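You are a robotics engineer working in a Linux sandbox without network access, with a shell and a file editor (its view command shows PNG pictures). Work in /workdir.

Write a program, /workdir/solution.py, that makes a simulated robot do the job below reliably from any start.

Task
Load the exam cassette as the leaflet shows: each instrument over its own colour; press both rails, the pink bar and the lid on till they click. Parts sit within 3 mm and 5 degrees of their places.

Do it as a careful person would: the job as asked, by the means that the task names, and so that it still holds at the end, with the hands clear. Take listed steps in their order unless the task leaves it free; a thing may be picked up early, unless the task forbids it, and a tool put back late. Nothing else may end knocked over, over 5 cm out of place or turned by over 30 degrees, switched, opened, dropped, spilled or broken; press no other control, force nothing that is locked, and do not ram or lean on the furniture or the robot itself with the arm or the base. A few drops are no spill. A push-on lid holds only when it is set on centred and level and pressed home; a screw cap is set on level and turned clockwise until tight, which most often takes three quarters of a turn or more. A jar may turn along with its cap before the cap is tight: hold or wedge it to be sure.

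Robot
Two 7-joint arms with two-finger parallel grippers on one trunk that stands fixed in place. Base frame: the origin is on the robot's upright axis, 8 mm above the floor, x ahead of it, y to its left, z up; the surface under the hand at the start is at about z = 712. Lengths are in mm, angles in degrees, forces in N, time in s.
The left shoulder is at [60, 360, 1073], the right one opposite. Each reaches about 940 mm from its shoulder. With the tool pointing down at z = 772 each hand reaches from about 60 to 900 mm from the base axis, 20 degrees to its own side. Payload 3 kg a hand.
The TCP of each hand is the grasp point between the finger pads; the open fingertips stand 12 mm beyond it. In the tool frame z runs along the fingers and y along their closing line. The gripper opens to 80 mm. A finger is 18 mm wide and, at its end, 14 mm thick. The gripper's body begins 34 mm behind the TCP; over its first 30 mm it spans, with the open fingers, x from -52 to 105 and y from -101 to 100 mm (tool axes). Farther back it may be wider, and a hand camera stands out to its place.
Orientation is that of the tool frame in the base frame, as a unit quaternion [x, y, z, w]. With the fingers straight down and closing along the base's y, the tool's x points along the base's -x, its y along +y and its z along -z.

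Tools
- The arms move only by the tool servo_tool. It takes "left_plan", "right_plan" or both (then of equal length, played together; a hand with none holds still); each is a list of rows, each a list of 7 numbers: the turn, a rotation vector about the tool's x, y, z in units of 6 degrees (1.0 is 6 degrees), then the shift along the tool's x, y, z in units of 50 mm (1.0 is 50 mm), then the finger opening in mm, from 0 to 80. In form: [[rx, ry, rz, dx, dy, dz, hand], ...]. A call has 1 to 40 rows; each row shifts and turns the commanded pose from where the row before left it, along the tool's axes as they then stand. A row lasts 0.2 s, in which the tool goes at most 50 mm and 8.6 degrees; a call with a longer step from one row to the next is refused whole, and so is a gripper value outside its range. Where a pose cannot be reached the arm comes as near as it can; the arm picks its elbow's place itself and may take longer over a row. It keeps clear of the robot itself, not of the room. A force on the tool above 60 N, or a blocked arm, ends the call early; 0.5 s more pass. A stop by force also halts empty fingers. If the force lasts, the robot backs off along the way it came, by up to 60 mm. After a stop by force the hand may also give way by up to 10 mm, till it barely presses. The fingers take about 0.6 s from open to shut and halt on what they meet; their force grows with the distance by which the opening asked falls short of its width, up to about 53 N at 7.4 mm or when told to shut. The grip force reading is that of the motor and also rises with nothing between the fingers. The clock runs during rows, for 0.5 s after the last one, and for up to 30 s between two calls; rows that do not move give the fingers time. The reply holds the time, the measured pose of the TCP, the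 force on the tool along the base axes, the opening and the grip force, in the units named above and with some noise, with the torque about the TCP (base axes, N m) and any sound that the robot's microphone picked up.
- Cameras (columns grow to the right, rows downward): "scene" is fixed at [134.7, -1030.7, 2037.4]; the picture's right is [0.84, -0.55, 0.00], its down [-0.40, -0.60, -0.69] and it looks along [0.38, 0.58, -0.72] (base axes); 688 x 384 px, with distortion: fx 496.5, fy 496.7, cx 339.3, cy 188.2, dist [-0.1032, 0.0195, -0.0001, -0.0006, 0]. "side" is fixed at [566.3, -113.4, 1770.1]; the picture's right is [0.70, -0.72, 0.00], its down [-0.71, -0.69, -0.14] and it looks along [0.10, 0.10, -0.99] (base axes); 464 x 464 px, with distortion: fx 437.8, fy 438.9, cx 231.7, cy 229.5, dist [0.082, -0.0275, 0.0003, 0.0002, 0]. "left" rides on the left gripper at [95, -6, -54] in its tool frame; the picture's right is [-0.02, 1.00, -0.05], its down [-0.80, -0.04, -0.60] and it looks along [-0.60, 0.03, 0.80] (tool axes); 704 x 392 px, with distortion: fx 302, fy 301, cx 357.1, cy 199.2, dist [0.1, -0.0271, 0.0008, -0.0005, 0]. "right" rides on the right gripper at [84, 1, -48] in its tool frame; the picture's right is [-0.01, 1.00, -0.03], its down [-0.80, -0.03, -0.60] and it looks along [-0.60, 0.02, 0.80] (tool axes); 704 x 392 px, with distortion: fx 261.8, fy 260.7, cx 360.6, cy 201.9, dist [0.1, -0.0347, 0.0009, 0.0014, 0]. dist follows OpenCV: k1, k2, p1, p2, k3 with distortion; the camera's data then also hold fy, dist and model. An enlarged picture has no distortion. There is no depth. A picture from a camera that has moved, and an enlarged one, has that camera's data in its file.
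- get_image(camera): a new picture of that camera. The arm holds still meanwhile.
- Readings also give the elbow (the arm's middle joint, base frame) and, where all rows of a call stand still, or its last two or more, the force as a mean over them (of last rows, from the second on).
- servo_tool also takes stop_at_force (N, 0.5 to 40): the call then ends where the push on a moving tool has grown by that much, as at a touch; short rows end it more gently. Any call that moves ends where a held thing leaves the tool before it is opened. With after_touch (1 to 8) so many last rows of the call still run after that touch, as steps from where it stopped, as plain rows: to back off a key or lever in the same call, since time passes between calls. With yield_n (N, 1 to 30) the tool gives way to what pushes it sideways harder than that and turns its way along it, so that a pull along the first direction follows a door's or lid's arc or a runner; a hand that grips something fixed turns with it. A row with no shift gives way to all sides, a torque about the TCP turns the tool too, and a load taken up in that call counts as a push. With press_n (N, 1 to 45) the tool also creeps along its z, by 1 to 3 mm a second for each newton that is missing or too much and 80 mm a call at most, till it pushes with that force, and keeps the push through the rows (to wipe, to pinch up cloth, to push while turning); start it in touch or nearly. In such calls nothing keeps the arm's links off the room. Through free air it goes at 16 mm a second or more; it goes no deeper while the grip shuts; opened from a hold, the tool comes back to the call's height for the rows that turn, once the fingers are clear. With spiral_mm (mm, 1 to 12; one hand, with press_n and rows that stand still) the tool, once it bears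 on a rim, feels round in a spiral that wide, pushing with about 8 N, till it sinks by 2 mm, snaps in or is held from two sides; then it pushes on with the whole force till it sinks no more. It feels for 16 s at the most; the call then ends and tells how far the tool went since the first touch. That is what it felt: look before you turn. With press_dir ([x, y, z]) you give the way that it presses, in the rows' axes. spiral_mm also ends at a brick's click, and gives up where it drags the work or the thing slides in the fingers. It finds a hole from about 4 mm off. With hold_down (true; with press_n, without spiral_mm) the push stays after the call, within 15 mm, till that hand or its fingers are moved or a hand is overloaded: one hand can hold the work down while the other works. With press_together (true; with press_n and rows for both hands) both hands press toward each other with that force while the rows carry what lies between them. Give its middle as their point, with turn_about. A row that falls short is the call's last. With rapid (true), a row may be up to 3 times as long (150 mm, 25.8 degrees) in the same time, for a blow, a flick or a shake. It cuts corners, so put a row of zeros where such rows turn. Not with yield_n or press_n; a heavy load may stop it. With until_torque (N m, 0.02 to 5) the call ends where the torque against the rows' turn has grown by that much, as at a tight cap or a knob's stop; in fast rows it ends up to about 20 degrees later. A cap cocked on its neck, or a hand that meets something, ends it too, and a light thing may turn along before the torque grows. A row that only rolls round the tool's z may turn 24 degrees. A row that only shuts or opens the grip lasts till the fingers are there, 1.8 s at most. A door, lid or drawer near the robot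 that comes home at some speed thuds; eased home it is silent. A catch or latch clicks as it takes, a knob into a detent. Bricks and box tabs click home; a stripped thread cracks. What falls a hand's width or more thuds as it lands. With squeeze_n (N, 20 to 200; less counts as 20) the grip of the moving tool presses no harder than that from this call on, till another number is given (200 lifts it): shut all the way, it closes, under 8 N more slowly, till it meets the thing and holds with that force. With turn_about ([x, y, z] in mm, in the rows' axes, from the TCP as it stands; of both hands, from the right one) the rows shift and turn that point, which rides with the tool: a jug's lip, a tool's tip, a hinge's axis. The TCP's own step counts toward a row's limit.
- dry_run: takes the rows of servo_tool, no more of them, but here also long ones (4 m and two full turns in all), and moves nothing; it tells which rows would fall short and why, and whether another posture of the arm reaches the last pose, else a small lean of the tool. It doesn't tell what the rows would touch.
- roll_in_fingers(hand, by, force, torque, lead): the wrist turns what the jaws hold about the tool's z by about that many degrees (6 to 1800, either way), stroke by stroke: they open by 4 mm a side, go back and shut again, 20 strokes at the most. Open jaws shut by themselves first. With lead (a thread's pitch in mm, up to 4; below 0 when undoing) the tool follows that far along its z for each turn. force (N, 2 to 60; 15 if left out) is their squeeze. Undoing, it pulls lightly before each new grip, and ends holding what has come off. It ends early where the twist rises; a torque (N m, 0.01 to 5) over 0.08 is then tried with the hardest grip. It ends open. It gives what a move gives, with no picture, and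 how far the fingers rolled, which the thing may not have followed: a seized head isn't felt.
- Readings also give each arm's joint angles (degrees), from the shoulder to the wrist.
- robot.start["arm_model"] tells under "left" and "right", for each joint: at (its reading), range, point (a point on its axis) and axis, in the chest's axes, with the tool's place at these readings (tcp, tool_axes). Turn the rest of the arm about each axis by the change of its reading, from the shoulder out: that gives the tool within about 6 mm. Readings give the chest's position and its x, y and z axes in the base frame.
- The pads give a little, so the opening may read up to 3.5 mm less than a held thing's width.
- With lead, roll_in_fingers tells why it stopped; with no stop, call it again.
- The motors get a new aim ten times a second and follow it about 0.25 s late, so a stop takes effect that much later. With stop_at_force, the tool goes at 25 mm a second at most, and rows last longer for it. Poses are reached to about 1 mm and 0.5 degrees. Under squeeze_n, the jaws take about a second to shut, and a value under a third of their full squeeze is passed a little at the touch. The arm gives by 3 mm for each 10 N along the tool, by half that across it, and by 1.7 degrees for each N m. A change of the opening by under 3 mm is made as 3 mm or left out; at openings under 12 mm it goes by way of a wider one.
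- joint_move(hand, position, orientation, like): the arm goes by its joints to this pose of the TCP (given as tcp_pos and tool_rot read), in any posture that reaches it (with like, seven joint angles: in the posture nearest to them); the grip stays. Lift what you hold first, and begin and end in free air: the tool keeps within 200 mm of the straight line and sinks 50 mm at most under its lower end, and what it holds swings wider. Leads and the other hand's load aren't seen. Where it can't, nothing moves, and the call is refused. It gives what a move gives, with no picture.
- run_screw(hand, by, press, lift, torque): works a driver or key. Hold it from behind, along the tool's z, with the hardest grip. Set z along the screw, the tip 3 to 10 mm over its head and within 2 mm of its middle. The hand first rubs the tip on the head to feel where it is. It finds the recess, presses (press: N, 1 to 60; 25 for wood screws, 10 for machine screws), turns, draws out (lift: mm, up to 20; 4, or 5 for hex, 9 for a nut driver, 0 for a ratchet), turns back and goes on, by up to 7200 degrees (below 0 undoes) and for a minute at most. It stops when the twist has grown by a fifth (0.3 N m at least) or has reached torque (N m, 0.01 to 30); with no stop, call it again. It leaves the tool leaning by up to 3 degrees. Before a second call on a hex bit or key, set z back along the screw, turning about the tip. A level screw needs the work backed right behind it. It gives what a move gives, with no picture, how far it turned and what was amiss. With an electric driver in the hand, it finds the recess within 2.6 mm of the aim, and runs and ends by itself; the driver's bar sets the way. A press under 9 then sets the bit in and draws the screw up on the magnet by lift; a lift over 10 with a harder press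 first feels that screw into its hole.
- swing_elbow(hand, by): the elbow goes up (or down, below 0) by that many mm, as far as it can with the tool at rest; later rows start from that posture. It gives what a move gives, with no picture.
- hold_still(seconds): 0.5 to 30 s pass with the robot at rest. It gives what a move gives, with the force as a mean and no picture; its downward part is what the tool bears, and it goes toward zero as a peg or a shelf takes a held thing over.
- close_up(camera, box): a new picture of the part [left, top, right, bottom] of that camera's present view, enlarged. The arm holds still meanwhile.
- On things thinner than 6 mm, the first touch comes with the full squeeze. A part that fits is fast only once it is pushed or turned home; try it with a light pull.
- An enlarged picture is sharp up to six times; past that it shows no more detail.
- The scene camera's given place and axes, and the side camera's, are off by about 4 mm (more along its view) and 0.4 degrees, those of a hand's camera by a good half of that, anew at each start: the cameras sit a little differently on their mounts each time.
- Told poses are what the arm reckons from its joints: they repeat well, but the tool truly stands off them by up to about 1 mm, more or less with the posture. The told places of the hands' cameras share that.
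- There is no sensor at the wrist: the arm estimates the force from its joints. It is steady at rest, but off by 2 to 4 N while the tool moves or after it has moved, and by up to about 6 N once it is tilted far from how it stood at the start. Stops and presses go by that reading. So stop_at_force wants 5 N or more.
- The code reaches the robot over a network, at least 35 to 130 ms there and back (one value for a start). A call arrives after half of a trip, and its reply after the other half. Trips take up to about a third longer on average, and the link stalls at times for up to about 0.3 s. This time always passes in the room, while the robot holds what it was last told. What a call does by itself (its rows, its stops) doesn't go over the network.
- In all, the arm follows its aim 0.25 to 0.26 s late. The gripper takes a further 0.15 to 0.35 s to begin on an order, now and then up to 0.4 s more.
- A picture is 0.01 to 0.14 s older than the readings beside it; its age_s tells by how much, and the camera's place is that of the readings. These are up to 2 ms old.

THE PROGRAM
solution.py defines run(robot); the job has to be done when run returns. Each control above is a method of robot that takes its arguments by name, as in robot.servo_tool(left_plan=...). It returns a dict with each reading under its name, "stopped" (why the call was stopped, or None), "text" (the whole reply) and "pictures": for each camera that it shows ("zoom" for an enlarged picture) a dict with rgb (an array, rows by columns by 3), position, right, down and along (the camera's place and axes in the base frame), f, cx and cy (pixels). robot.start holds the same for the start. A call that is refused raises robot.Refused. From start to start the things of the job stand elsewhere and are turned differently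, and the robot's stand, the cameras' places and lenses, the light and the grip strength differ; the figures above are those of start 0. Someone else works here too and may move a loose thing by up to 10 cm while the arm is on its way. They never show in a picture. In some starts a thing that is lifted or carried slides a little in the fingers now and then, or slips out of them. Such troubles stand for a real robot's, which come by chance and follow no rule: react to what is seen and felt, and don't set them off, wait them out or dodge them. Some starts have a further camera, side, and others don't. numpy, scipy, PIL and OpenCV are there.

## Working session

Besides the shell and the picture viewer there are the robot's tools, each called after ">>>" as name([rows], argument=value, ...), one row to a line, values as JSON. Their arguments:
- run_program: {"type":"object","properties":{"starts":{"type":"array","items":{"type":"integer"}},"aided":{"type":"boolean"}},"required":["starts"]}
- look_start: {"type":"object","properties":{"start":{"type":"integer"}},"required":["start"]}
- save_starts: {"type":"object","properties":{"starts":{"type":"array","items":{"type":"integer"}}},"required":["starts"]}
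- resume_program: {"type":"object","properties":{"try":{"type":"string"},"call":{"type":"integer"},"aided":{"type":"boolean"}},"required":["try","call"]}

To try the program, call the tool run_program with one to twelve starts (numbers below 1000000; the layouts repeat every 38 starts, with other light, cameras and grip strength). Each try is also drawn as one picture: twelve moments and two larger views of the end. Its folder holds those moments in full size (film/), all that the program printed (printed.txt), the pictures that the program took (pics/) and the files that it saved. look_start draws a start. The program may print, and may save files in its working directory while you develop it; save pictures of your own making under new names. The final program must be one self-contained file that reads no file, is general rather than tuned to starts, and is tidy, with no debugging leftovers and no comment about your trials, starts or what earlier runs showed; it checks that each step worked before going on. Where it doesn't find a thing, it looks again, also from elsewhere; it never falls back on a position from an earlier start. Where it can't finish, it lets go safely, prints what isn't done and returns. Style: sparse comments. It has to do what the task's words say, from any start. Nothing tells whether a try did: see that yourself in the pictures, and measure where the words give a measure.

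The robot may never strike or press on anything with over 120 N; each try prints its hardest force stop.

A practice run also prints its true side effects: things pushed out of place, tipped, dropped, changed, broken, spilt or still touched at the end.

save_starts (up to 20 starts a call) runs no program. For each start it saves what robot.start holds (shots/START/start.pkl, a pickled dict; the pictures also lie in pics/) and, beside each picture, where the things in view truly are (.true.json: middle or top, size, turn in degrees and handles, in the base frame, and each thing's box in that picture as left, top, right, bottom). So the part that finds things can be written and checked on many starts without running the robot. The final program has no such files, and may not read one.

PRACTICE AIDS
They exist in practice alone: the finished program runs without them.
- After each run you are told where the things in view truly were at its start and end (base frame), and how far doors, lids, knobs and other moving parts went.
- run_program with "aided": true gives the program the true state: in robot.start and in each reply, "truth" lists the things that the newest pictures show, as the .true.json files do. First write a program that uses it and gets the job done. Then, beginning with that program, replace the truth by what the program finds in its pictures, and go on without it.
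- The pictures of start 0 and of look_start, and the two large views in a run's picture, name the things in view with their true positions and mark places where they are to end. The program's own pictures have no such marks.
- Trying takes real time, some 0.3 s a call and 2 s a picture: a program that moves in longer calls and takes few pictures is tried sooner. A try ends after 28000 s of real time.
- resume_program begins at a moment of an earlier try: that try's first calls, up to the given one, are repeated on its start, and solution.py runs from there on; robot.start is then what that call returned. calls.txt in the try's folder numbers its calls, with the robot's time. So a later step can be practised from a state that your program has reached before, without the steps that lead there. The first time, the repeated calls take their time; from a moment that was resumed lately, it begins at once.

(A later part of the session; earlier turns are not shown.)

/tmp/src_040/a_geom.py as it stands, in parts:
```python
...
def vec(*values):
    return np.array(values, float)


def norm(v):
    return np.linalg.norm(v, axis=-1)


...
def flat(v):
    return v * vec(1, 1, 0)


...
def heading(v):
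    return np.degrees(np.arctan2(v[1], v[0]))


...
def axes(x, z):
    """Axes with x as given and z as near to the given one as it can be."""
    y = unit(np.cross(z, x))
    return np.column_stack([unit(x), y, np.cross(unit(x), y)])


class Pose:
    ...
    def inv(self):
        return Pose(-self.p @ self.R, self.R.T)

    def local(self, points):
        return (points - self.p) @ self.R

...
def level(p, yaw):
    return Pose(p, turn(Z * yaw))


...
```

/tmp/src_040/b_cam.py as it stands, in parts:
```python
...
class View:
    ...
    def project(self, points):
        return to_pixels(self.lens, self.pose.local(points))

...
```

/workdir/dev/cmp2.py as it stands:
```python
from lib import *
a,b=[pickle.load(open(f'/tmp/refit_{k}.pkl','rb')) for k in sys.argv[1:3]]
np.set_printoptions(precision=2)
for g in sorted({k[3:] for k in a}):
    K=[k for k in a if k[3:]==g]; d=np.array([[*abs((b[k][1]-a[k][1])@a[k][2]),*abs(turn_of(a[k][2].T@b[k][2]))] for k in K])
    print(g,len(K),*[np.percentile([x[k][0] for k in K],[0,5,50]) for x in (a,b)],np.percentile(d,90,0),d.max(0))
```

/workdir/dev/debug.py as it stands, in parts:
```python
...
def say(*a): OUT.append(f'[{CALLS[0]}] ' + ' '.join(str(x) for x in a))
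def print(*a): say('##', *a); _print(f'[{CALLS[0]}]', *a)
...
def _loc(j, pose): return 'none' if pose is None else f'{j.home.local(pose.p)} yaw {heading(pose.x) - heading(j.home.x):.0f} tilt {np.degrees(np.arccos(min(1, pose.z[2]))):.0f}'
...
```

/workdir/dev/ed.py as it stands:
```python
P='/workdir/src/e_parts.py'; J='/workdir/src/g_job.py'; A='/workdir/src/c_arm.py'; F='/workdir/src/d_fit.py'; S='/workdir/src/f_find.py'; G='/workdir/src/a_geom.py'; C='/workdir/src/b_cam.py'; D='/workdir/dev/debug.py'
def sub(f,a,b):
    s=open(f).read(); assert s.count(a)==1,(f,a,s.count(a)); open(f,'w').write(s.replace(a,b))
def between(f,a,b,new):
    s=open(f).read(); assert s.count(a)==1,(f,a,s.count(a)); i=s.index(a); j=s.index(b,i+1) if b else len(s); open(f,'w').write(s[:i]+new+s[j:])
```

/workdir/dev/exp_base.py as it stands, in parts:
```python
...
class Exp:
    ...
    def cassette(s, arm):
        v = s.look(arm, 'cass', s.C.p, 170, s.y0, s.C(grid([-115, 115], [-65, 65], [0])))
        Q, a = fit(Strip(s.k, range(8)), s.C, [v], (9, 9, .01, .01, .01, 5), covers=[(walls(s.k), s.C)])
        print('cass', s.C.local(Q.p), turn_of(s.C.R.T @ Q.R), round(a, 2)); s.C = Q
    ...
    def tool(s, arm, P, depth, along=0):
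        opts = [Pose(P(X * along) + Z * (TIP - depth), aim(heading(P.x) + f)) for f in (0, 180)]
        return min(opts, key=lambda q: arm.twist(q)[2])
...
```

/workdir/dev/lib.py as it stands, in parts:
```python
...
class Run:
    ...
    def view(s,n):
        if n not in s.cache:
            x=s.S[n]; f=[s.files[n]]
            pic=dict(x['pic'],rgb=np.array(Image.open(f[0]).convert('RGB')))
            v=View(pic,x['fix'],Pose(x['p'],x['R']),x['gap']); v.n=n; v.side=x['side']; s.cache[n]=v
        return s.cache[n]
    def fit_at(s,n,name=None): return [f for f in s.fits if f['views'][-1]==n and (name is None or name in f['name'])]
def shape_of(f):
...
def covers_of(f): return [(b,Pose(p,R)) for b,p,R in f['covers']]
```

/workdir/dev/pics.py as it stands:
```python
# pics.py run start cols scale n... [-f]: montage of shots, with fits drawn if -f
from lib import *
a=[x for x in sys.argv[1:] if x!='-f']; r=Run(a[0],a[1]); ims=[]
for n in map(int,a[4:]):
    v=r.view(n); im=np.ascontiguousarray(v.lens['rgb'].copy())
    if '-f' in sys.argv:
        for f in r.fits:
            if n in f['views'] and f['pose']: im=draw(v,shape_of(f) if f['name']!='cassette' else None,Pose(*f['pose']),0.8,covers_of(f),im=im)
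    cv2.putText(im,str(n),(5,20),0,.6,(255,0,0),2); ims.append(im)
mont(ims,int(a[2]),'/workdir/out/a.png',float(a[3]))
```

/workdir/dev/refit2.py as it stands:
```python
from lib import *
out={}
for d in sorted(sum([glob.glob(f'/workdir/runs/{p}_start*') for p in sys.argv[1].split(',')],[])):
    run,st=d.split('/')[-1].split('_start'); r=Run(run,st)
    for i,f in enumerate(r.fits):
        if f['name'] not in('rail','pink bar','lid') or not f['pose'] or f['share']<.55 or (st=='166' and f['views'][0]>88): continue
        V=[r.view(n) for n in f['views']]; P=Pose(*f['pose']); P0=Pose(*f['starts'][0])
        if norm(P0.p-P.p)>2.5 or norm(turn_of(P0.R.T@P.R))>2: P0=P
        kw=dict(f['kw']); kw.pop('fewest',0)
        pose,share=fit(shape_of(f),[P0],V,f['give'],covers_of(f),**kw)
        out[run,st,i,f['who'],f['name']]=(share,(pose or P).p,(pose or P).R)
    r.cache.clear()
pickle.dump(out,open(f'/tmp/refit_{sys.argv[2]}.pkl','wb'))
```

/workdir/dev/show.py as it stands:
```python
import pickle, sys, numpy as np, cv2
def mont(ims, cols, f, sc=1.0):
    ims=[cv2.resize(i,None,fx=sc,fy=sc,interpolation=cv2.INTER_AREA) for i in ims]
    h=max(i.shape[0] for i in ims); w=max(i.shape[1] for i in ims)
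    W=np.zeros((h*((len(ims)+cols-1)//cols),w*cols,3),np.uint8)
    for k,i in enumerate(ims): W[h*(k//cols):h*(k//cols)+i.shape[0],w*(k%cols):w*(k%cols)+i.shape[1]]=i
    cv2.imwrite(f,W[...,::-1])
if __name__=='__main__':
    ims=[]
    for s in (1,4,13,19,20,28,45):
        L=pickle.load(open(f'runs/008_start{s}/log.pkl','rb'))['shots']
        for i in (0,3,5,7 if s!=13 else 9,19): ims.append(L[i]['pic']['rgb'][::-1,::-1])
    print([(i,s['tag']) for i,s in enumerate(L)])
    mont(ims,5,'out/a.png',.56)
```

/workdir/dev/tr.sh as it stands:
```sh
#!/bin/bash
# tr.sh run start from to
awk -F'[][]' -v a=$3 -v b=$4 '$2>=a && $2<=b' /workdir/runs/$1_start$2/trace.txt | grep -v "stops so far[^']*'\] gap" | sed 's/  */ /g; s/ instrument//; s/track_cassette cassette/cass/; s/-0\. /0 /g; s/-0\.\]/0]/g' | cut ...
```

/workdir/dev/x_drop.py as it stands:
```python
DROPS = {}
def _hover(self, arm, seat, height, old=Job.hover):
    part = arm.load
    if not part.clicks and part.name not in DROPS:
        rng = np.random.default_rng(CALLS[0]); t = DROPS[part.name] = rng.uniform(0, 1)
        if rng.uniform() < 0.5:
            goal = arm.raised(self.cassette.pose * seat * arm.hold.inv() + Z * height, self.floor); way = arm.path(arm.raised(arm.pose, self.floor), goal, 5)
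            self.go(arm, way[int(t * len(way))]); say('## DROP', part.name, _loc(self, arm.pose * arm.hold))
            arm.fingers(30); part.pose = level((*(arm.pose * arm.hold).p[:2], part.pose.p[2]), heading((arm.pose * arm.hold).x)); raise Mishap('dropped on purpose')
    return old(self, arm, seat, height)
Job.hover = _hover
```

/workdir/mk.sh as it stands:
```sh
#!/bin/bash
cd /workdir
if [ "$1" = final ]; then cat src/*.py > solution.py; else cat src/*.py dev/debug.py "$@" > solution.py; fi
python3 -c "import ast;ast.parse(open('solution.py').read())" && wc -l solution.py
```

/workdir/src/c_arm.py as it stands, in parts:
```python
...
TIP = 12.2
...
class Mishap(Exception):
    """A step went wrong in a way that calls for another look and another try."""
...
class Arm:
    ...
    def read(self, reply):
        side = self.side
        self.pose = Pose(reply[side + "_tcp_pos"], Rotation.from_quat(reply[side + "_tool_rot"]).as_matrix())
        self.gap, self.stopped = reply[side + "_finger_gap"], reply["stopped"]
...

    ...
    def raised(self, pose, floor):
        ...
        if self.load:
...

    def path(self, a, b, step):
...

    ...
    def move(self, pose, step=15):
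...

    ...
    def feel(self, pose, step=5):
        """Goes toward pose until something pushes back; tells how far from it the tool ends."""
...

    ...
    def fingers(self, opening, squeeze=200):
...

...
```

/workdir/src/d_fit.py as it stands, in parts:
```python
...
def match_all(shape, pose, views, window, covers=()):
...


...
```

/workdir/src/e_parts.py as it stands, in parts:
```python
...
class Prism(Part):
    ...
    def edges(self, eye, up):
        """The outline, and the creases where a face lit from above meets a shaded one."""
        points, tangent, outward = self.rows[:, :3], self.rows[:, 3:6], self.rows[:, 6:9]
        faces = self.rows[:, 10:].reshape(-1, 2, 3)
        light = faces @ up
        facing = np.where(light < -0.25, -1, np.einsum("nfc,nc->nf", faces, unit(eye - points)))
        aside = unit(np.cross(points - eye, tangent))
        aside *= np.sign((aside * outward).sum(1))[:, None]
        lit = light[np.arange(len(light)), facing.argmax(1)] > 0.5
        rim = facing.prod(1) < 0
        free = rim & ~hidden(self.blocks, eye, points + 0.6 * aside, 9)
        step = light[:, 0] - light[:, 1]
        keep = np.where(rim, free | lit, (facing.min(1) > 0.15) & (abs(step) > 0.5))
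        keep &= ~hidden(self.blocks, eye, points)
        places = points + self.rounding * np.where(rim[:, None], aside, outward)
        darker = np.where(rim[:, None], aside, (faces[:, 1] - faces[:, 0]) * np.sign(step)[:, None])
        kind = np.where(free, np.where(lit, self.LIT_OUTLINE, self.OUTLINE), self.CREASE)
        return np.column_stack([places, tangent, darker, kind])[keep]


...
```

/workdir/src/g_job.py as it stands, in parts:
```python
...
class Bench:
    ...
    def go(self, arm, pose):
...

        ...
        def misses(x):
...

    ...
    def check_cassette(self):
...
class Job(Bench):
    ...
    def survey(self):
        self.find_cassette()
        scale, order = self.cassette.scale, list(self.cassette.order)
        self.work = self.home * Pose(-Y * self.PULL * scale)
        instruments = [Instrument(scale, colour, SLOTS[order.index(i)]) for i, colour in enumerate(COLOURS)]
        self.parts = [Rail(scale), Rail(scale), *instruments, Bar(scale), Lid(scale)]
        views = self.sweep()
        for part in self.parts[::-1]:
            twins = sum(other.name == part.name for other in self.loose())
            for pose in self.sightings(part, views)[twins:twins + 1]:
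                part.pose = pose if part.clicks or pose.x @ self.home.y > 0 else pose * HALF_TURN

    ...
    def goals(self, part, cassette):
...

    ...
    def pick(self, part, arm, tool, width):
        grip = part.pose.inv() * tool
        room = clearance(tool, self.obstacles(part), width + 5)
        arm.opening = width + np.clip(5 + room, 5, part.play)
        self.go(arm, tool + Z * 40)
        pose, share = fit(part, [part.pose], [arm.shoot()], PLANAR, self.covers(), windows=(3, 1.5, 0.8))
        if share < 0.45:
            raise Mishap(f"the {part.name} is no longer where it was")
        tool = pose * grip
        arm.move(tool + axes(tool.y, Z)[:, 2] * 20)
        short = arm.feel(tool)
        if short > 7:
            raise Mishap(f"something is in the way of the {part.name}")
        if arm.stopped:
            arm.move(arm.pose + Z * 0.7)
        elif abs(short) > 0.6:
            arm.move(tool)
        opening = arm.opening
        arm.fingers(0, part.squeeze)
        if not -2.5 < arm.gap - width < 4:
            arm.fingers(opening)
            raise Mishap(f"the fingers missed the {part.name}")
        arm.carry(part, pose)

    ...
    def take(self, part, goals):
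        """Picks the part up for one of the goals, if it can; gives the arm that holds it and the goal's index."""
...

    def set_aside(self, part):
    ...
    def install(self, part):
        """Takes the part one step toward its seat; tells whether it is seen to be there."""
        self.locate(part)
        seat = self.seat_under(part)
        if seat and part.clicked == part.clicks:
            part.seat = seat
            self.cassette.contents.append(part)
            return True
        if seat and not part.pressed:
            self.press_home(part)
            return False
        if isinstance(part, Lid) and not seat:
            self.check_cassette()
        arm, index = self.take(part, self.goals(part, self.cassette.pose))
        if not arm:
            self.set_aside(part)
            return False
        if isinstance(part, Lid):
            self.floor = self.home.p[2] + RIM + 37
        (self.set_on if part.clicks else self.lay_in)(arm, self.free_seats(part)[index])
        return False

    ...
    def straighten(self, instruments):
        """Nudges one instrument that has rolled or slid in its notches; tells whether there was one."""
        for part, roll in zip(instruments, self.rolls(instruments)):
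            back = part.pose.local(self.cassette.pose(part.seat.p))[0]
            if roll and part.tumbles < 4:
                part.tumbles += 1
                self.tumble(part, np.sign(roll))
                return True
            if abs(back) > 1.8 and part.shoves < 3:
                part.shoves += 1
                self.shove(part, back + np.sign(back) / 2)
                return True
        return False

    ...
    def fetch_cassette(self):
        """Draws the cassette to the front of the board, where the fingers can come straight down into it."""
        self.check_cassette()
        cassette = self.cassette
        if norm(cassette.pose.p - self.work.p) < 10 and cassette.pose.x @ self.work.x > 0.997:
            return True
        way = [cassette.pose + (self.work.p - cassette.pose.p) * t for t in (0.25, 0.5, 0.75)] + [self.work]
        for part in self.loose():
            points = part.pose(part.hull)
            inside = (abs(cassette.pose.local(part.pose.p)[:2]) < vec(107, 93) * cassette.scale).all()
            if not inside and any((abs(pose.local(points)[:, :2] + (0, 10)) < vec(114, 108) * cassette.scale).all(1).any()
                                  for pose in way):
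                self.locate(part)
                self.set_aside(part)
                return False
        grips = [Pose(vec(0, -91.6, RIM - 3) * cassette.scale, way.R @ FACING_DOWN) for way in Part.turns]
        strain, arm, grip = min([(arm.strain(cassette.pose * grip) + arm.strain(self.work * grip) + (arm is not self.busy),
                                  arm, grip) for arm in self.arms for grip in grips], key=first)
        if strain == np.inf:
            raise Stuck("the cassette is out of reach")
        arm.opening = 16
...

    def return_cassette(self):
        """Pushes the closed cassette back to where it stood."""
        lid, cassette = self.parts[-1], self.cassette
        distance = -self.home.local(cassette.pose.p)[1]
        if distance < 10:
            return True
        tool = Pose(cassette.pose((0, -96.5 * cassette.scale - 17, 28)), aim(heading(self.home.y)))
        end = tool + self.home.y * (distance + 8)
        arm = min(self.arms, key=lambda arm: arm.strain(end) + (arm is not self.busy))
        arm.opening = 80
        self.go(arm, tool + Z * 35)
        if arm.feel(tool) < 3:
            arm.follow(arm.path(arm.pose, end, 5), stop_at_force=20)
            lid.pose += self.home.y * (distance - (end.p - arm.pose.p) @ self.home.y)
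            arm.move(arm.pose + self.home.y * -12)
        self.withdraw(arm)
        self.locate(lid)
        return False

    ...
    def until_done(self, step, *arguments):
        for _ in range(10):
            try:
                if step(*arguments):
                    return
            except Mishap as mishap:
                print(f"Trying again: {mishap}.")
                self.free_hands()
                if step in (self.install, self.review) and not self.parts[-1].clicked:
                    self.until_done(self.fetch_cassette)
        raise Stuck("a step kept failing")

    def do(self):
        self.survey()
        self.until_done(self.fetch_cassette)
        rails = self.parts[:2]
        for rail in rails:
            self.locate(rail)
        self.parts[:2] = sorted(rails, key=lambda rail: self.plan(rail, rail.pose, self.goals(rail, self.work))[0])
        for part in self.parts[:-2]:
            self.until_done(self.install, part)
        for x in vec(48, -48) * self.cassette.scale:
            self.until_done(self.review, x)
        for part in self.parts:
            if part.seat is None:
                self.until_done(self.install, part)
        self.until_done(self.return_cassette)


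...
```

```bash
cd /workdir/dev; export OMP_NUM_THREADS=1; ./tr.sh 041 209 345 440 130 | grep -vE "(blue|purple|black)"; python3 pics.py 041 166 2 1 364 366 >/dev/null; cat > t6.py <<'E'
from lib import *
r=Run('041',166); ims=[]
for n in (364,366):
    f=r.fit_at(366,'cassette')[0]; c=shape_of(f); P=Pose(*f['pose']); v=r.view(n); im=cv2.resize(v.lens['rgb'],None,fx=2.4,fy=2.4)
    for m in match_all(c,P,[v],.8,covers_of(f)):
        h=np.zeros(len(m.found),bool); h[m.found]=abs(m.misses(P))<np.maximum(.5,m.pixel[m.found])
        for a,ok,fo in zip(v.project(P(m.points)),h,m.found): cv2.circle(im,tuple(((a+.5)*2.4).astype(int)),2,(255,255,0) if ok else (255,0,255) if fo else (255,0,0),-1)
    ims.append(im[:700,500:1400])
mont(ims,2,'/workdir/out/a.png',1)
E
python3 t6.py
```

```text
[349] fit inspect white [347, 349] 0.96 x1 [ 0.1 0.2 -0.6] [10.1 -1. -0.6]
[349] seat_under white False [-336. 110.9 -2.9] [0 -1.4 0.1]
[349] pick white [-253.1 -15.8 14.4] yaw 90 tilt 1 strain 0.3 left lean 8 yaw -172 at [-1.1 0. 9.1]
[351] fit pick white [351] 0.88 x1 [3.1 0.1 0. ] [0. 0. 0.1]
[353] feel left pick 0.9 [0.4 0.3 0.9]
[355] fingers left 0 10.5 [ 0.1 -0.1 -0.1] [0. 0. 0.]
[357] slide check_hold white [357] 0.2 0.63
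[357] fit cass [357] 0.64 x1 [-0.2 0 0 ] [ 0. 0. -0.1]
[358] feel left lay_in 0.5 [0.1 0.3 0.5]
[359] slide check_hold white [359] -0.2 0.62
[359] fit cass [359] 0.84 x1 [-0.2 0.1 0 ] [ 0. 0. -0.1]
[362] settle 3 -0.52 -0.08 -0.17 -0.07
[362] let_go white [ 82.2 -128.2 43.4] yaw 90 tilt 0
[363] fingers left 14.5 14.6 [0 0.1 0 ] [0. 0. 0.]
[370] fit cass [368, 370] 0.61 x1 [0. 0.1 0. ] [ 0. 0 0.2]
[370] slide bedded white [368, 370] -2.2 0.37
[370] seat_under white True [ 0. -2.2 0. ] [0 0. 0]
[374] fit cass [372, 374] 0.62 x1 [ 0.3 -0.1 0. ] [0 0. 0.1]
[374] slide bedded white [372, 374] -2.5 0.47
[386] roll white [380, 386] 0 0.75 shift -2.5 true -2.4
[386] shove white 3.0
[388] feel right touch 5.0 STOP [-1.2 0.2 5. ]
[394] fit cass [392, 394] 0.62 x1 [ 0.1 0 0. ] [0 0. 0]
[394] slide bedded white [392, 394] -2.2 0.43
[406] roll white [400, 406] -5 0.75 shift -2.2 true -2.4
[406] shove white 2.8
[408] feel right touch 5.4 STOP [-0.9 0.6 5.3]
[414] fit cass [412, 414] 0.60 x1 [-0.1 0.1 0. ] [0 0. 0.]
[414] slide bedded white [412, 414] -2.0 0.44
[426] roll white [420, 426] 0 0.75 shift -2.0 true -1.4
[426] shove white 2.5
[428] feel right touch 5.2 STOP [0.6 0.4 5.2]
[434] fit cass [432, 434] 0.60 x1 [ 0.2 0 0. ] [0 0. 0.]
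[434] slide bedded white [432, 434] -1.0 0.44
```

View /workdir/out/a.png

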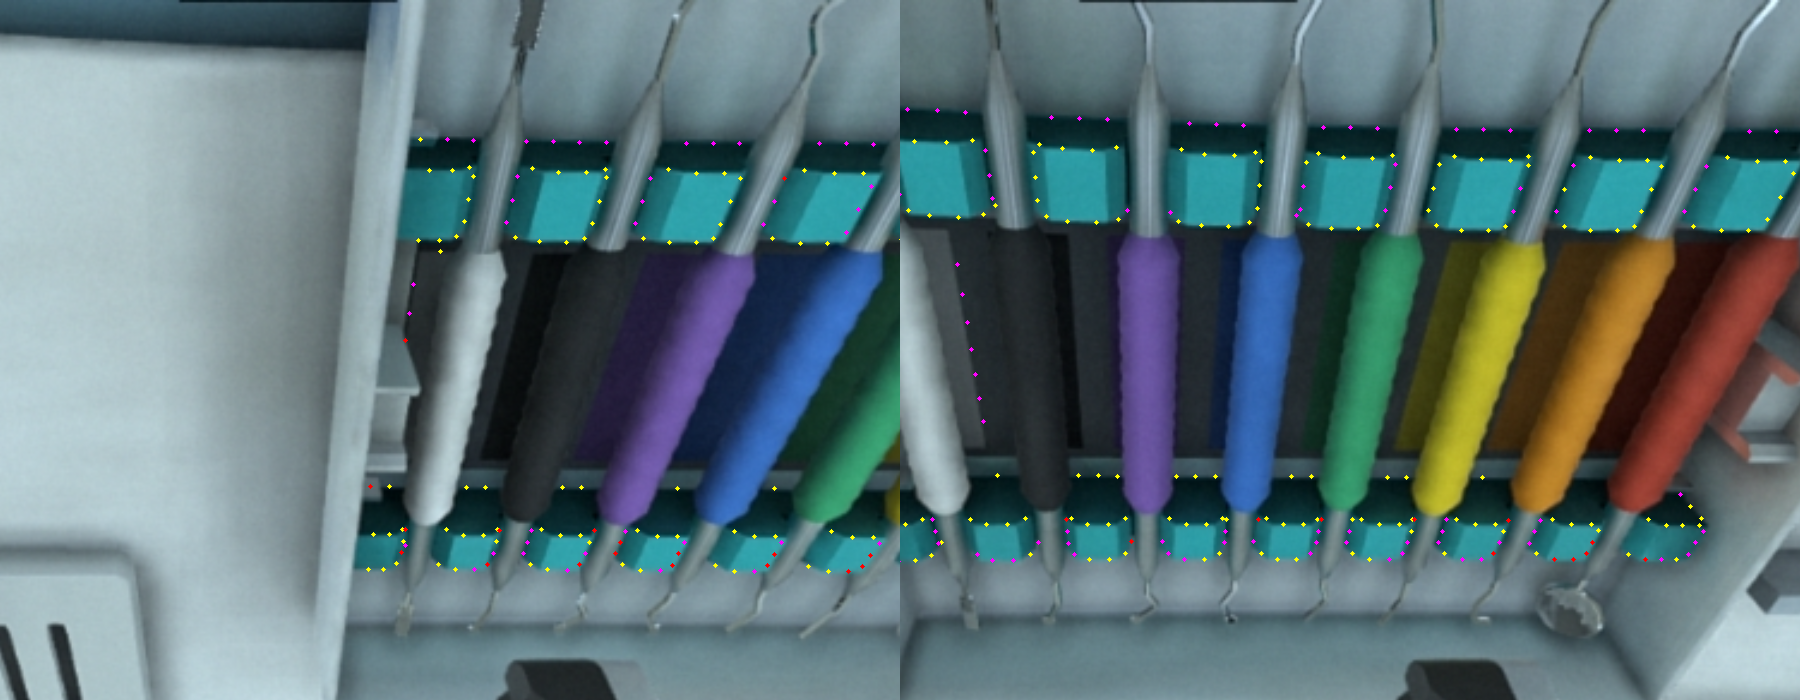

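```bash
cd /workdir/dev; export OMP_NUM_THREADS=1; cat > sho.py <<'E'
from lib import *
for d in sorted(sum([glob.glob(f'/workdir/runs/{p}_start*') for p in sys.argv[1].split(',')],[])):
    run,st=d.split('/')[-1].split('_start'); T=open(d+'/trace.txt').read().split('\n')
    if not any('] shove' in l for l in T): continue
    r=Run(run,st); J={j[0]:j for j in r.L['joints']}
    for i,l in enumerate(T):
        if '] shove' in l:
            n=int(re.match(r'\[(\d+)',next(x for x in T[i:] if 'feel' in x))[1]); fs=[f for f in r.fits if f['who']=='tip' and f['name']==' '.join(l.split()[2:4])]
            a=[f for f in fs if f['views'][0]<n]; b=[f for f in fs if f['views'][0]>n]
            if not a or not b: continue
            P=Pose(*a[-1]['pose'])
            e=lambda j:P.local(Pose(j[3],j[4])(Z*TIP)).round(1)
            print(st,l.split()[2][:3],l.split()[-1],J[n][1][0],*[f'{e(J[m])} F{((vec(*J[m][5])@P.R)).round()}' for m in range(n,n+int(sys.argv[2]))],'moved',P.local(b[0]['pose'][0])[:2].round(1))
E
python3 sho.py 036,037,038,039,040,041 2
sed -i "s/not in('rail','pink bar','lid')/not in('rail','pink bar','lid','cassette')/" refit2.py
python3 refit2.py 040,041 old & sleep 8; python3 - <<'E'
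from ed import *
sub(P,'abs(step) > 0.5','abs(step) > 0.4')
sub(P,'step = light[:, 0] - light[:, 1]','step = (light + 0.5 * facing) @ (1, -1)')
E
python3 refit2.py 040,041 new; wait; python3 cmp2.py old new
```

```text
150 whi -2.8 r [ 2.3 -0.1  5.5] F[ 1. -2.  2.] [-0.9  0.6  5.4] F[ 1. -2.  4.] moved [-3.3  0. ]
150 gre -2.5 r [1.2 0.  5.7] F[ 2. -2.  1.] [-0.1 -0.3  5.7] F[ 2. -2.  4.] moved [-1.2 -0.1]
150 red -3.0 r [2.  0.4 6.2] F[ 1. -1.  1.] [0.2 0.1 6.1] F[ 3. -1.  2.] moved [-2.1 -0. ]
143 whi -3.0 r [1.8 0.5 6. ] F[-1.  1.  1.] [-0.2  0.9  5.8] F[ 1. -0.  5.] moved [-2.3 -0.1]
151 pur -3.0 r [0.9 1.3 6.6] F[0. 0. 2.] [-1.1  0.6  6.4] F[2. 1. 5.] moved [-2.3  0.4]
151 red 2.5 r [-0.5  1.   6.7] F[1. 1. 2.] [0.2 1.  6.6] F[-1.  1.  4.] moved [ 0.7 -0.1]
151 yel -2.5 r [1.8 0.5 6.1] F[1. 1. 1.] [-0.7  0.3  5.8] F[2. 1. 5.] moved [-2.7 -0.1]
150 pur -2.5 r [2.8 0.4 5.6] F[ 1. -1.  0.] [0.4 0.2 5.4] F[ 2. -0.  5.] moved [-2.4 -0.1]
151 pur -2.5 r [1.5 0.1 6. ] F[1. 1. 2.] [-0.3 -0.1  6.1] F[2. 0. 4.] moved [-1.8 -0.2]
168 yel -2.5 r [ 1.8 -0.5  5.7] F[-2.  1. -1.] [ 1.3 -0.4  5.7] F[0. 1. 3.] moved [-1.2 -0. ]
200 whi -2.5 r [2.2 0.  5.6] F[1. 0. 1.] [ 0.4 -0.3  5.8] F[2. 0. 3.] moved [-2.2  0.2]
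209 whi 3.0 r [-1.3  1.2  5.8] F[0. 0. 2.] [0.7 0.3 5.7] F[-2.  0.  6.] moved [ 0.2 -0.1]
209 whi 2.8 r [-0.7  0.9  6.1] F[-0.  0.  2.] [1.2 0.8 5.8] F[-2.  1.  4.] moved [0.4 0.1]
209 whi 2.5 r [-0.8 -0.6  6. ] F[-0.  0.  2.] [ 1.1 -0.1  5.9] F[-2.  0.  4.] moved [ 1.  -0.2]
('check_hold', 'lid') 23 [0.69 0.69 0.75] [0.69 0.69 0.75] [0. 0. 0. 0. 0. 0.] [0. 0. 0. 0. 0. 0.]
('check_hold', 'pink bar') 45 [0.83 0.93 0.99] [0.83 0.93 0.99] [0. 0. 0. 0. 0. 0.] [0. 0. 0. 0. 0. 0.]
('check_hold', 'rail') 74 [0.61 0.74 0.9 ] [0.61 0.73 0.89] [0.09 0.02 0.08 0.12 0.07 0.01] [0.53 0.07 0.31 0.37 0.26 0.09]
('inspect', 'lid') 88 [0.84 0.9  0.91] [0.84 0.9  0.91] [0. 0. 0. 0. 0. 0.] [0. 0. 0. 0. 0. 0.]
('inspect', 'pink bar') 83 [0.8  0.86 0.96] [0.8  0.86 0.96] [0. 0. 0. 0. 0. 0.] [0. 0. 0. 0. 0. 0.]
('inspect', 'rail') 326 [0.5  0.78 0.89] [0.5  0.77 0.87] [0.05 0.01 0.03 0.05 0.04 0.01] [0.12 0.2  0.26 0.4  0.18 0.14]
('pick', 'lid') 23 [0.69 0.74 0.85] [0.69 0.74 0.85] [0. 0. 0. 0. 0. 0.] [0. 0. 0. 0. 0. 0.]
('pick', 'pink bar') 45 [0.78 0.93 0.99] [0.78 0.93 0.99] [0. 0. 0. 0. 0. 0.] [0. 0. 0. 0. 0. 0.]
('pick', 'rail') 47 [0.7  0.91 0.95] [0.7  0.89 0.92] [0.08 0.   0.   0.   0.   0.  ] [0.2 0.  0.  0.  0.  0. ]
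('track_cassette', 'cassette') 895 [0.57 0.62 0.86] [0.6  0.66 0.86] [0.1  0.02 0.   0.   0.   0.03] [0.86 0.12 0.   0.   0.   0.11]
```

```bash
cd /workdir/dev; export OMP_NUM_THREADS=1; python3 - <<'E'
from ed import *
sub(J,'part.shoves < 3','part.shoves < 4')
sub(J,'back + np.sign(back) / 2)','back + np.sign(back) * (0.5 + 0.4 * part.shoves))')
import glob,re,numpy as np
D={}
for f in glob.glob('/workdir/runs/04[01]_*/trace.txt'):
    seen=set()
    for m in re.finditer(r'roll (\w+) instrument \[.*?\] (-?\d+) ([\d.]+) shift (\S+) true (\S+)',open(f).read()):
        if m[1] not in seen: seen.add(m[1]); D.setdefault(m[1],[]).append([float(x) for x in m.groups()[1:]])
for k,v in D.items():
    v=np.array(v); print(k,len(v),'rolled',(abs(v[:,0])>20).sum(),'clear',v[:,1].min(),'shift %.1f±%.1f true %.1f±%.1f diff %.1f±%.1f'%(v[:,2].mean(),v[:,2].std(),v[:,3].mean(),v[:,3].std(),(v[:,3]-v[:,2]).mean(),(v[:,3]-v[:,2]).std()), v[abs(v[:,0])>20,0])
E
cd ..; ./mk.sh dev/x_drop.py
```

```text
blue 23 rolled 1 clear 0.84 shift 0.3±0.6 true 0.5±0.6 diff 0.2±0.4 [30.]
purple 23 rolled 0 clear 0.79 shift 0.1±0.7 true 0.1±0.8 diff 0.0±0.3 []
black 23 rolled 1 clear 0.83 shift -0.0±0.7 true 0.0±0.8 diff 0.0±0.4 [-25.]
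white 23 rolled 1 clear 0.69 shift 0.0±1.0 true 0.1±1.1 diff 0.1±0.4 [50.]
red 23 rolled 10 clear 0.59 shift 0.2±0.7 true 0.3±0.8 diff 0.1±0.4 [-90.  45.  40. -40.  25. -40.  40.  40. -90.  40.]
orange 23 rolled 4 clear 0.7 shift 0.2±0.5 true 0.4±0.6 diff 0.3±0.4 [ 45. -90. -40.  45.]
yellow 23 rolled 1 clear 0.83 shift 0.5±0.7 true 0.6±0.5 diff 0.1±0.4 [-45.]
green 23 rolled 2 clear 0.79 shift 0.1±0.4 true 0.3±0.5 diff 0.1±0.3 [45. 25.]
1707 solution.py
```

>>> run_program(starts=[201,204,189,159], aided=true)

```text
start 201: the program ran to its end; ended at 786 s after 534 calls; force stops 0; side effects: none; picture: runs/042_start201/film.png
truly, at the start (base frame, mm): mouth mirror middle [777.0, 207.0, 741.0], turned -92.0 degrees; sickle explorer middle [770.0, 300.0, 741.0], turned -92.0 degrees; pocket gauge middle [764.0, 145.0, 741.0], turned -92.0 degrees; gum curette middle [771.0, 331.0, 741.0], turned -92.0 degrees; spoon excavator middle [769.0, 269.0, 741.0], turned -92.0 degrees; amalgam packer middle [765.0, 176.0, 741.0], turned -92.0 degrees; liner applicator middle [772.0, 361.0, 741.0], turned -92.0 degrees; composite paddle middle [767.0, 238.0, 741.0], turned -92.0 degrees; notched rail middle [615.0, -249.0, 737.0], turned 88.0 degrees; notched rail middle [660.0, -250.0, 737.0], turned -92.0 degrees; hold-down bar middle [551.0, 34.0, 726.0], turned -91.0 degrees; slotted cassette lid middle [793.0, -255.0, 741.0], turned -92.0 degrees; cassette set-up board middle [750.0, -1.0, 733.0], turned -92.0 degrees; exam cassette middle [773.0, -1.0, 746.0], turned -92.0 degrees
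truly, at the end (base frame, mm): sickle explorer middle [773.0, 55.0, 744.0], turned -92.0 degrees; pocket gauge middle [773.0, 33.0, 744.0], turned -92.0 degrees; gum curette middle [772.0, 11.0, 744.0], turned -92.0 degrees; spoon excavator middle [770.0, -12.0, 744.0], turned -91.0 degrees; amalgam packer middle [770.0, -35.0, 744.0], turned -92.0 degrees; composite paddle middle [769.0, -79.0, 744.0], turned -92.0 degrees; notched rail middle [732.0, 1.0, 741.0], turned 88.0 degrees; notched rail middle [811.0, -2.0, 741.0], turned -92.0 degrees; slotted cassette lid middle [771.0, -1.0, 770.0], turned -92.0 degrees
[184] Trying again: dropped on purpose.
[248] Trying again: dropped on purpose.
[290] Trying again: dropped on purpose.
[528] The cassette is loaded and closed.

start 204: the program ran to its end; ended at 492 s after 288 calls; force stops 1, the hardest at 60 N; side effects: none; picture: runs/042_start204/film.png
truly, at the start (base frame, mm): mouth mirror middle [789.0, 225.0, 749.0], turned -81.0 degrees; sickle explorer middle [764.0, 317.0, 749.0], turned -81.0 degrees; pocket gauge middle [788.0, 161.0, 749.0], turned -81.0 degrees; gum curette middle [755.0, 379.0, 749.0], turned 99.0 degrees; spoon excavator middle [769.0, 286.0, 749.0], turned -81.0 degrees; amalgam packer middle [784.0, 192.0, 749.0], turned -81.0 degrees; liner applicator middle [760.0, 348.0, 749.0], turned 99.0 degrees; composite paddle middle [774.0, 254.0, 749.0], turned -81.0 degrees; notched rail middle [706.0, -259.0, 746.0], turned -79.0 degrees; notched rail middle [759.0, -255.0, 746.0], turned -81.0 degrees; hold-down bar middle [640.0, 54.0, 742.0], turned 88.0 degrees; slotted cassette lid middle [893.0, -234.0, 750.0], turned -81.0 degrees; cassette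 set-up board middle [802.0, 12.0, 742.0], turned -81.0 degrees; exam cassette middle [825.0, 16.0, 755.0], turned -81.0 degrees
truly, at the end (base frame, mm): mouth mirror middle [723.0, 109.0, 742.0], turned -84.0 degrees; sickle explorer middle [765.0, 317.0, 749.0], turned -81.0 degrees; pocket gauge middle [788.0, 161.0, 749.0], turned -81.0 degrees; gum curette middle [755.0, 379.0, 749.0], turned 99.0 degrees; spoon excavator middle [769.0, 285.0, 749.0], turned -81.0 degrees; amalgam packer middle [784.0, 192.0, 749.0], turned -81.0 degrees; liner applicator middle [760.0, 348.0, 749.0], turned 99.0 degrees; composite paddle middle [774.0, 254.0, 749.0], turned -81.0 degrees; notched rail middle [749.0, -3.0, 750.0], turned -82.0 degrees; notched rail middle [668.0, -14.0, 750.0], turned -82.0 degrees; hold-down bar middle [628.0, 210.0, 742.0], turned 99.0 degrees; slotted cassette lid middle [893.0, -234.0, 750.0], turned -81.0 degrees
[168] Trying again: dropped on purpose.
[180] Trying again: something is in the way of the red instrument.
[192] Trying again: something is in the way of the red instrument.
[204] Trying again: something is in the way of the red instrument.
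[216] Trying again: something is in the way of the red instrument.
[228] Trying again: something is in the way of the red instrument.
[240] Trying again: something is in the way of the red instrument.
[252] Trying again: something is in the way of the red instrument.
[264] Trying again: something is in the way of the red instrument.
[276] Trying again: something is in the way of the red instrument.
[280] Stopped: a step kept failing. Not done: red instrument, orange instrument, yellow instrument, green instrument, blue instrument, purple instrument, black instrument, white instrument, pink bar, lid.

start 189: the program ran to its end; ended at 825 s after 508 calls; force stops 0; side effects: none; picture: runs/042_start189/film.png
truly, at the start (base frame, mm): mouth mirror middle [794.0, 24.0, 741.0], turned -93.0 degrees; sickle explorer middle [789.0, 117.0, 741.0], turned -93.0 degrees; pocket gauge middle [780.0, -37.0, 741.0], turned -93.0 degrees; gum curette middle [791.0, 148.0, 741.0], turned 87.0 degrees; spoon excavator middle [787.0, 86.0, 741.0], turned -93.0 degrees; amalgam packer middle [782.0, -6.0, 741.0], turned -93.0 degrees; liner applicator middle [793.0, 179.0, 741.0], turned 87.0 degrees; composite paddle middle [785.0, 55.0, 741.0], turned -93.0 degrees; notched rail middle [613.0, -442.0, 738.0], turned 83.0 degrees; notched rail middle [665.0, -432.0, 738.0], turned -93.0 degrees; hold-down bar middle [568.0, -138.0, 726.0], turned 86.0 degrees; slotted cassette lid middle [798.0, -440.0, 742.0], turned -93.0 degrees; exam cassette middle [785.0, -185.0, 746.0], turned -93.0 degrees; cassette set-up board middle [762.0, -184.0, 734.0], turned -93.0 degrees
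truly, at the end (base frame, mm): sickle explorer middle [787.0, -129.0, 745.0], turned -93.0 degrees; pocket gauge middle [785.0, -152.0, 745.0], turned -93.0 degrees; gum curette middle [785.0, -174.0, 745.0], turned 87.0 degrees; spoon excavator middle [782.0, -197.0, 745.0], turned -93.0 degrees; amalgam packer middle [783.0, -219.0, 745.0], turned -94.0 degrees; liner applicator middle [780.0, -242.0, 745.0], turned 86.0 degrees; notched rail middle [744.0, -183.0, 741.0], turned 87.0 degrees; notched rail middle [823.0, -188.0, 741.0], turned -93.0 degrees; slotted cassette lid middle [784.0, -185.0, 771.0], turned -93.0 degrees
[138] Trying again: dropped on purpose.
[207] Trying again: dropped on purpose.
[315] Trying again: dropped on purpose.
[502] The cassette is loaded and closed.

start 159: the program ran to its end; ended at 886 s after 551 calls; force stops 0; side effects: none; picture: runs/042_start159/film.png
truly, at the start (base frame, mm): mouth mirror middle [791.0, 315.0, 732.0], turned -88.0 degrees; sickle explorer middle [776.0, 444.0, 732.0], turned 92.0 degrees; pocket gauge middle [782.0, 250.0, 732.0], turned -88.0 degrees; gum curette middle [777.0, 412.0, 732.0], turned -88.0 degrees; spoon excavator middle [778.0, 379.0, 732.0], turned -88.0 degrees; amalgam packer middle [781.0, 282.0, 732.0], turned -88.0 degrees; liner applicator middle [775.0, 476.0, 732.0], turned -88.0 degrees; composite paddle middle [779.0, 347.0, 732.0], turned -88.0 degrees; notched rail middle [653.0, -174.0, 728.0], turned 92.0 degrees; notched rail middle [700.0, -172.0, 728.0], turned -88.0 degrees; hold-down bar middle [658.0, 80.0, 724.0], turned 86.0 degrees; slotted cassette lid middle [840.0, -168.0, 733.0], turned -88.0 degrees; exam cassette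 middle [802.0, 96.0, 738.0], turned -88.0 degrees; cassette set-up board middle [777.0, 96.0, 724.0], turned -88.0 degrees
truly, at the end (base frame, mm): mouth mirror middle [809.0, 178.0, 736.0], turned -88.0 degrees; sickle explorer middle [799.0, 154.0, 736.0], turned 92.0 degrees; pocket gauge middle [801.0, 131.0, 736.0], turned -89.0 degrees; gum curette middle [800.0, 107.0, 736.0], turned -89.0 degrees; spoon excavator middle [802.0, 84.0, 736.0], turned -89.0 degrees; liner applicator middle [802.0, 37.0, 736.0], turned -89.0 degrees; notched rail middle [843.0, 96.0, 732.0], turned 91.0 degrees; notched rail middle [759.0, 94.0, 732.0], turned -88.0 degrees; slotted cassette lid middle [801.0, 95.0, 763.0], turned -89.0 degrees
[146] Trying again: dropped on purpose.
[236] Trying again: dropped on purpose.
[297] Trying again: dropped on purpose.
[352] Trying again: dropped on purpose.
[545] The cassette is loaded and closed.
```

```bash
cd /workdir/dev; export OMP_NUM_THREADS=1; grep -h -A60 "DROP" ../runs/042_*/trace.txt | grep -E "DROP|\] pick" | awk '/DROP/{print; getline; print}' | sed -E 's/ +/ /g; s/ instrument//' | cut -c1-110; ./tr.sh 042 204 168 193 170; grep -n "60 N\|force" ../runs/042_start204/trace.txt | head -3 | cut -c1-250; python3 pics.py 042 204 2 1 174 178
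```

```text
[145] ## DROP red [-108.8 -107.7 57.1] yaw 89 tilt 0
[154] pick red [-129.8 -92.5 10.1] yaw 71 tilt 6 strain 0.0 left lean 1 yaw -17 at [-14.6 -0. 11.1]
[235] ## DROP green [ -70.9 -107.5 55.1] yaw 90 tilt 0
[244] pick green [ -71.3 -108.8 31.5] yaw 90 tilt 6 strain 0.0 left lean 6 yaw 1 at [-0. -0. 9.2]
[296] ## DROP purple [-150.9 -33.5 55.8] yaw 90 tilt 0
[305] pick purple [-153.8 -32.1 17.8] yaw 90 tilt 5 strain 0.0 left lean 5 yaw 1 at [ 0. -0. 9.2]
[351] ## DROP white [ 51.3 -119.5 57.3] yaw 90 tilt 0
[360] pick white [ 51.3 -120.3 28.9] yaw 89 tilt 3 strain 0.1 left lean 3 yaw 1 at [0. 0. 9.2]
[137] ## DROP red [-189.7 -29.8 56.4] yaw 90 tilt 0
[148] pick red [-190.1 -34.3 23.4] yaw 90 tilt 3 strain 0.3 left lean 4 yaw -183 at [-1.1 -0. 9.1]
[206] ## DROP yellow [ -41.3 -116.8 55.5] yaw 90 tilt 0
[231] pick yellow [ -41.4 -124.1 24.4] yaw 90 tilt 1 strain 0.0 right lean 1 yaw -3 at [ 0. -0. 9.2]
[314] ## DROP purple [-41.4 -84.9 56. ] yaw 90 tilt 0
[323] pick purple [-41.5 -85.7 28.6] yaw 85 tilt 12 strain 0.1 right lean 12 yaw -8 at [0. 0. 9.2]
[183] ## DROP yellow [-126. -36.1 55.8] yaw 90 tilt 1
[196] pick yellow [-102. -33.5 6.3] yaw 59 tilt 0 strain 0.0 left lean 7 yaw -33 at [13.8 0. 11. ]
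[247] ## DROP blue [-196.9 -45.4 56. ] yaw 90 tilt 0
[256] pick blue [-196.8 -40. 22.6] yaw 90 tilt 3 strain 0.0 left lean 3 yaw -2 at [-0. -0. 9.2]
[289] ## DROP purple [ -19.5 -102.2 56.6] yaw 90 tilt 0
[298] pick purple [ -19.6 -102.2 31.7] yaw 90 tilt 5 strain 0.1 left lean 5 yaw -2 at [ 0. -0. 9.2]
[167] ## DROP red [-113.4 -97.2 56.8] yaw 90 tilt 0
[176] pick red [-108.4 -97.4 5.9] yaw 88 tilt 0 strain 0.2 left lean 14 yaw -174 at [-2.2 -0. 8.9]
[168] fingers left 30 30.1 [0. 0. 0.] [0. 0. 0.]
[168] ## Trying again: dropped on purpose.
[172] fit cass [172] 0.90 x1 [-0.4 0.9 0. ] [0 0. 0]
[172] fetch_cassette True [ 1.1 -124.3 0 ] yaw 0 tilt 0
[176] fit inspect red [174, 176] 0.98 x1 [-0.1 -5. -7. ] [ 0.2 -0.3 -2.7]
[176] seat_under red False [-29.1 27.4 -10.8] [0 -0.3 -2.7]
[176] pick red [-108.4 -97.4 5.9] yaw 88 tilt 0 strain 0.2 left lean 14 yaw -174 at [-2.2 0 8.9]
[178] fit pick red [178] 0.66 x1 [0.6 0.1 0. ] [0 0. -0.4]
[180] feel left pick 35.2 STOP [ 1.3 1.8 35.1]
[180] ## Trying again: something is in the way of the red.
[184] fit cass [184] 0.90 x1 [0.8 0.8 0. ] [0 0 -0.2]
[184] fetch_cassette True [ 1.8 -123.5 0 ] yaw 0 tilt 0
[188] fit inspect red [186, 188] 0.97 x1 [-0.1 0. 0. ] [-2.4 -0.1 0 ]
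[188] seat_under red False [-30. 26. -10.8] [0 -0.4 -2.5]
[188] pick red [-108.4 -97.5 5.9] yaw 87 tilt 0 strain 0.2 left lean 14 yaw -174 at [-2.2 0 8.9]
[190] fit pick red [190] 0.68 x1 [0.7 0. 0. ] [ 0. 0. -0.2]
[192] feel left pick 35.2 STOP [ 0.9 0.3 35.2]
[192] ## Trying again: something is in the way of the red.
156:[227]   text left ['stops so far: 1, the hardest at 60 N', 'stopped in row 3 (left hand): the force on the tool passed its limit at 60 N (the readings are from after the stop); the commanded pose is now the measured one'] gap 16.4
157:[228]   text left ['stops so far: 1, the hardest at 60 N'] gap 16.4
160:[229]   text right ['stops so far: 1, the hardest at 60 N'] gap 79.5
```

View /workdir/out/a.png

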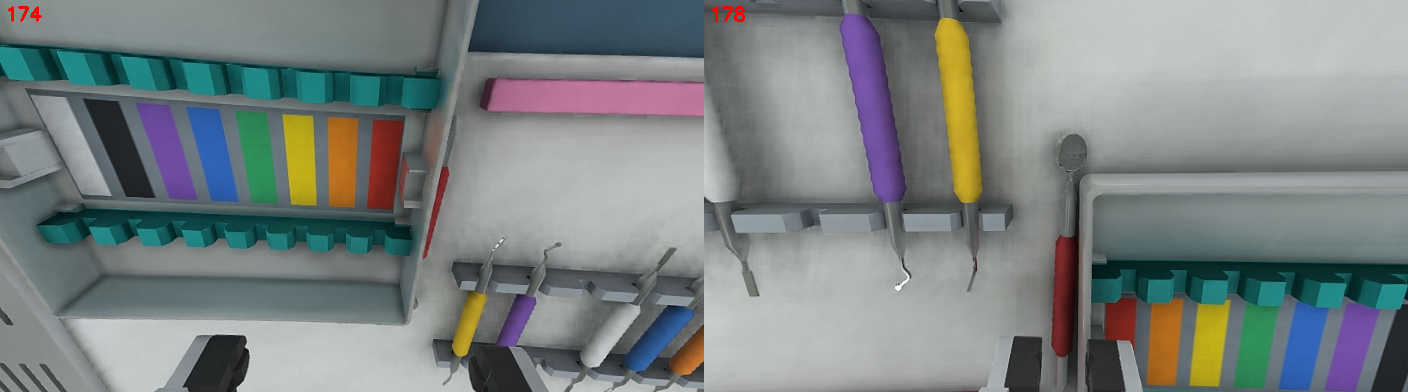

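```bash
cd /workdir/dev; export OMP_NUM_THREADS=1; grep -h "left the tool" ../runs/0[234]*/trace.txt | cut -c1-70 | tr '\n' ' '; python3 - <<'E'
from ed import *
sub(J,'''        arm.move(tool + axes(tool.y, Z)[:, 2] * 20)
''','''        arm.feel(tool + axes(tool.y, Z)[:, 2] * 20)
''')
sub(J,'''        if isinstance(part, Lid) and not seat:
            self.check_cassette()
        arm, index = self.take(part, self.goals(part, self.cassette.pose))
''','''        if isinstance(part, Lid) and not seat:
            if self.is_covered():
                self.set_aside(part)
                return False
            self.draw_cassette(self.front)
        self.make_room(part)
        arm, index = self.take(part, self.goals(part, self.cassette.pose))
''')
sub(J,'''        self.work = self.home * Pose(-Y * self.PULL * scale)
''','''        self.work = self.front = self.home * Pose(-Y * self.PULL * scale)
''')
sub(J,'''    def return_cassette(self):''','''    def draw_cassette(self, place):
        self.work = place
        self.until_done(self.fetch_cassette)

    def make_room(self, part):
        """Draws the cassette away from a part that has fallen right beside it."""
        place = self.cassette.pose.local(part.pose.p)
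        gaps = abs(place[:2]) - vec(107, 93) * part.scale
        if 0 < gaps.max() < 22 and place[2] < 15:
            self.draw_cassette(self.cassette.pose * Pose(np.sign(place) * (X, Y)[gaps.argmax()] * (gaps.max() - 34)))

    def is_covered(self):
        lid = self.parts[-1]
        return lid.pose is not None and norm(flat(lid.pose.p - self.cassette.pose.p)) < 200

    def return_cassette(self):''')
sub(J,'''            inside = (abs(cassette.pose.local(part.pose.p)[:2]) < vec(107, 93) * cassette.scale).all()
            if not inside and any((abs(pose.local(points)[:, :2] + (0, 10)) < vec(114, 108) * cassette.scale).all(1).any()
                                  for pose in way):
''','''            place = cassette.pose.local(part.pose.p)
            ahead = (abs(place[:2]) > vec(107, 93) * part.scale).any() and place @ cassette.pose.local(self.work.p) > 0
            if ahead and any((abs(pose.local(points)[:, :2] + (0, 10)) < vec(114, 108) * part.scale).all(1).any() for pose in way):
''')
sub(J,'and not self.parts[-1].clicked:','and not self.is_covered():')
sub(J,'''        self.survey()
        self.until_done(self.fetch_cassette)
''','''        self.survey()
        self.draw_cassette(self.front)
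''')
E
cat > x_drop.py <<'E'
DROPS = {}
def _hover(self, arm, seat, height, old=Job.hover):
    part = arm.load
    if id(part) not in DROPS:
        rng = np.random.default_rng(CALLS[0] + int(self.home.p[0])); t = DROPS[id(part)] = rng.uniform(0.2, 1)
        if rng.uniform() < (0.85 if part.clicks else 0.12) or part.name[:3] == 'red':
            goal = arm.raised(self.cassette.pose * seat * arm.hold.inv() + Z * height, self.floor); way = arm.path(arm.raised(arm.pose, self.floor), goal, 5)
            self.go(arm, way[int(t * len(way))] if part.name[:3] != 'red' else min(way, key=lambda w: abs(self.cassette.pose.local(w(arm.hold.p))[0] + 112 * part.scale))); say('## DROP', part.name, _loc(self, arm.pose * arm.hold))
            arm.fingers(30); part.pose = level((*(arm.pose * arm.hold).p[:2], part.pose.p[2]), heading((arm.pose * arm.hold).x)); raise Mishap('drop')
    return old(self, arm, seat, height)
Job.hover = _hover
E
cd ..; ./mk.sh dev/x_drop.py
```

```text
[50]   text right ['stopped in row 17 (right hand): the held thing lef [383]   text left ['stopped in row 4 (left hand): the held thing left  [406]   text right ['stopped in row 15 (right hand): the held thing le [64]   text right ['stopped in row 12 (right hand): the held thing lef [475]   text right ['stopped in row 5 (right hand): the held thing lef 1726 solution.py
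```

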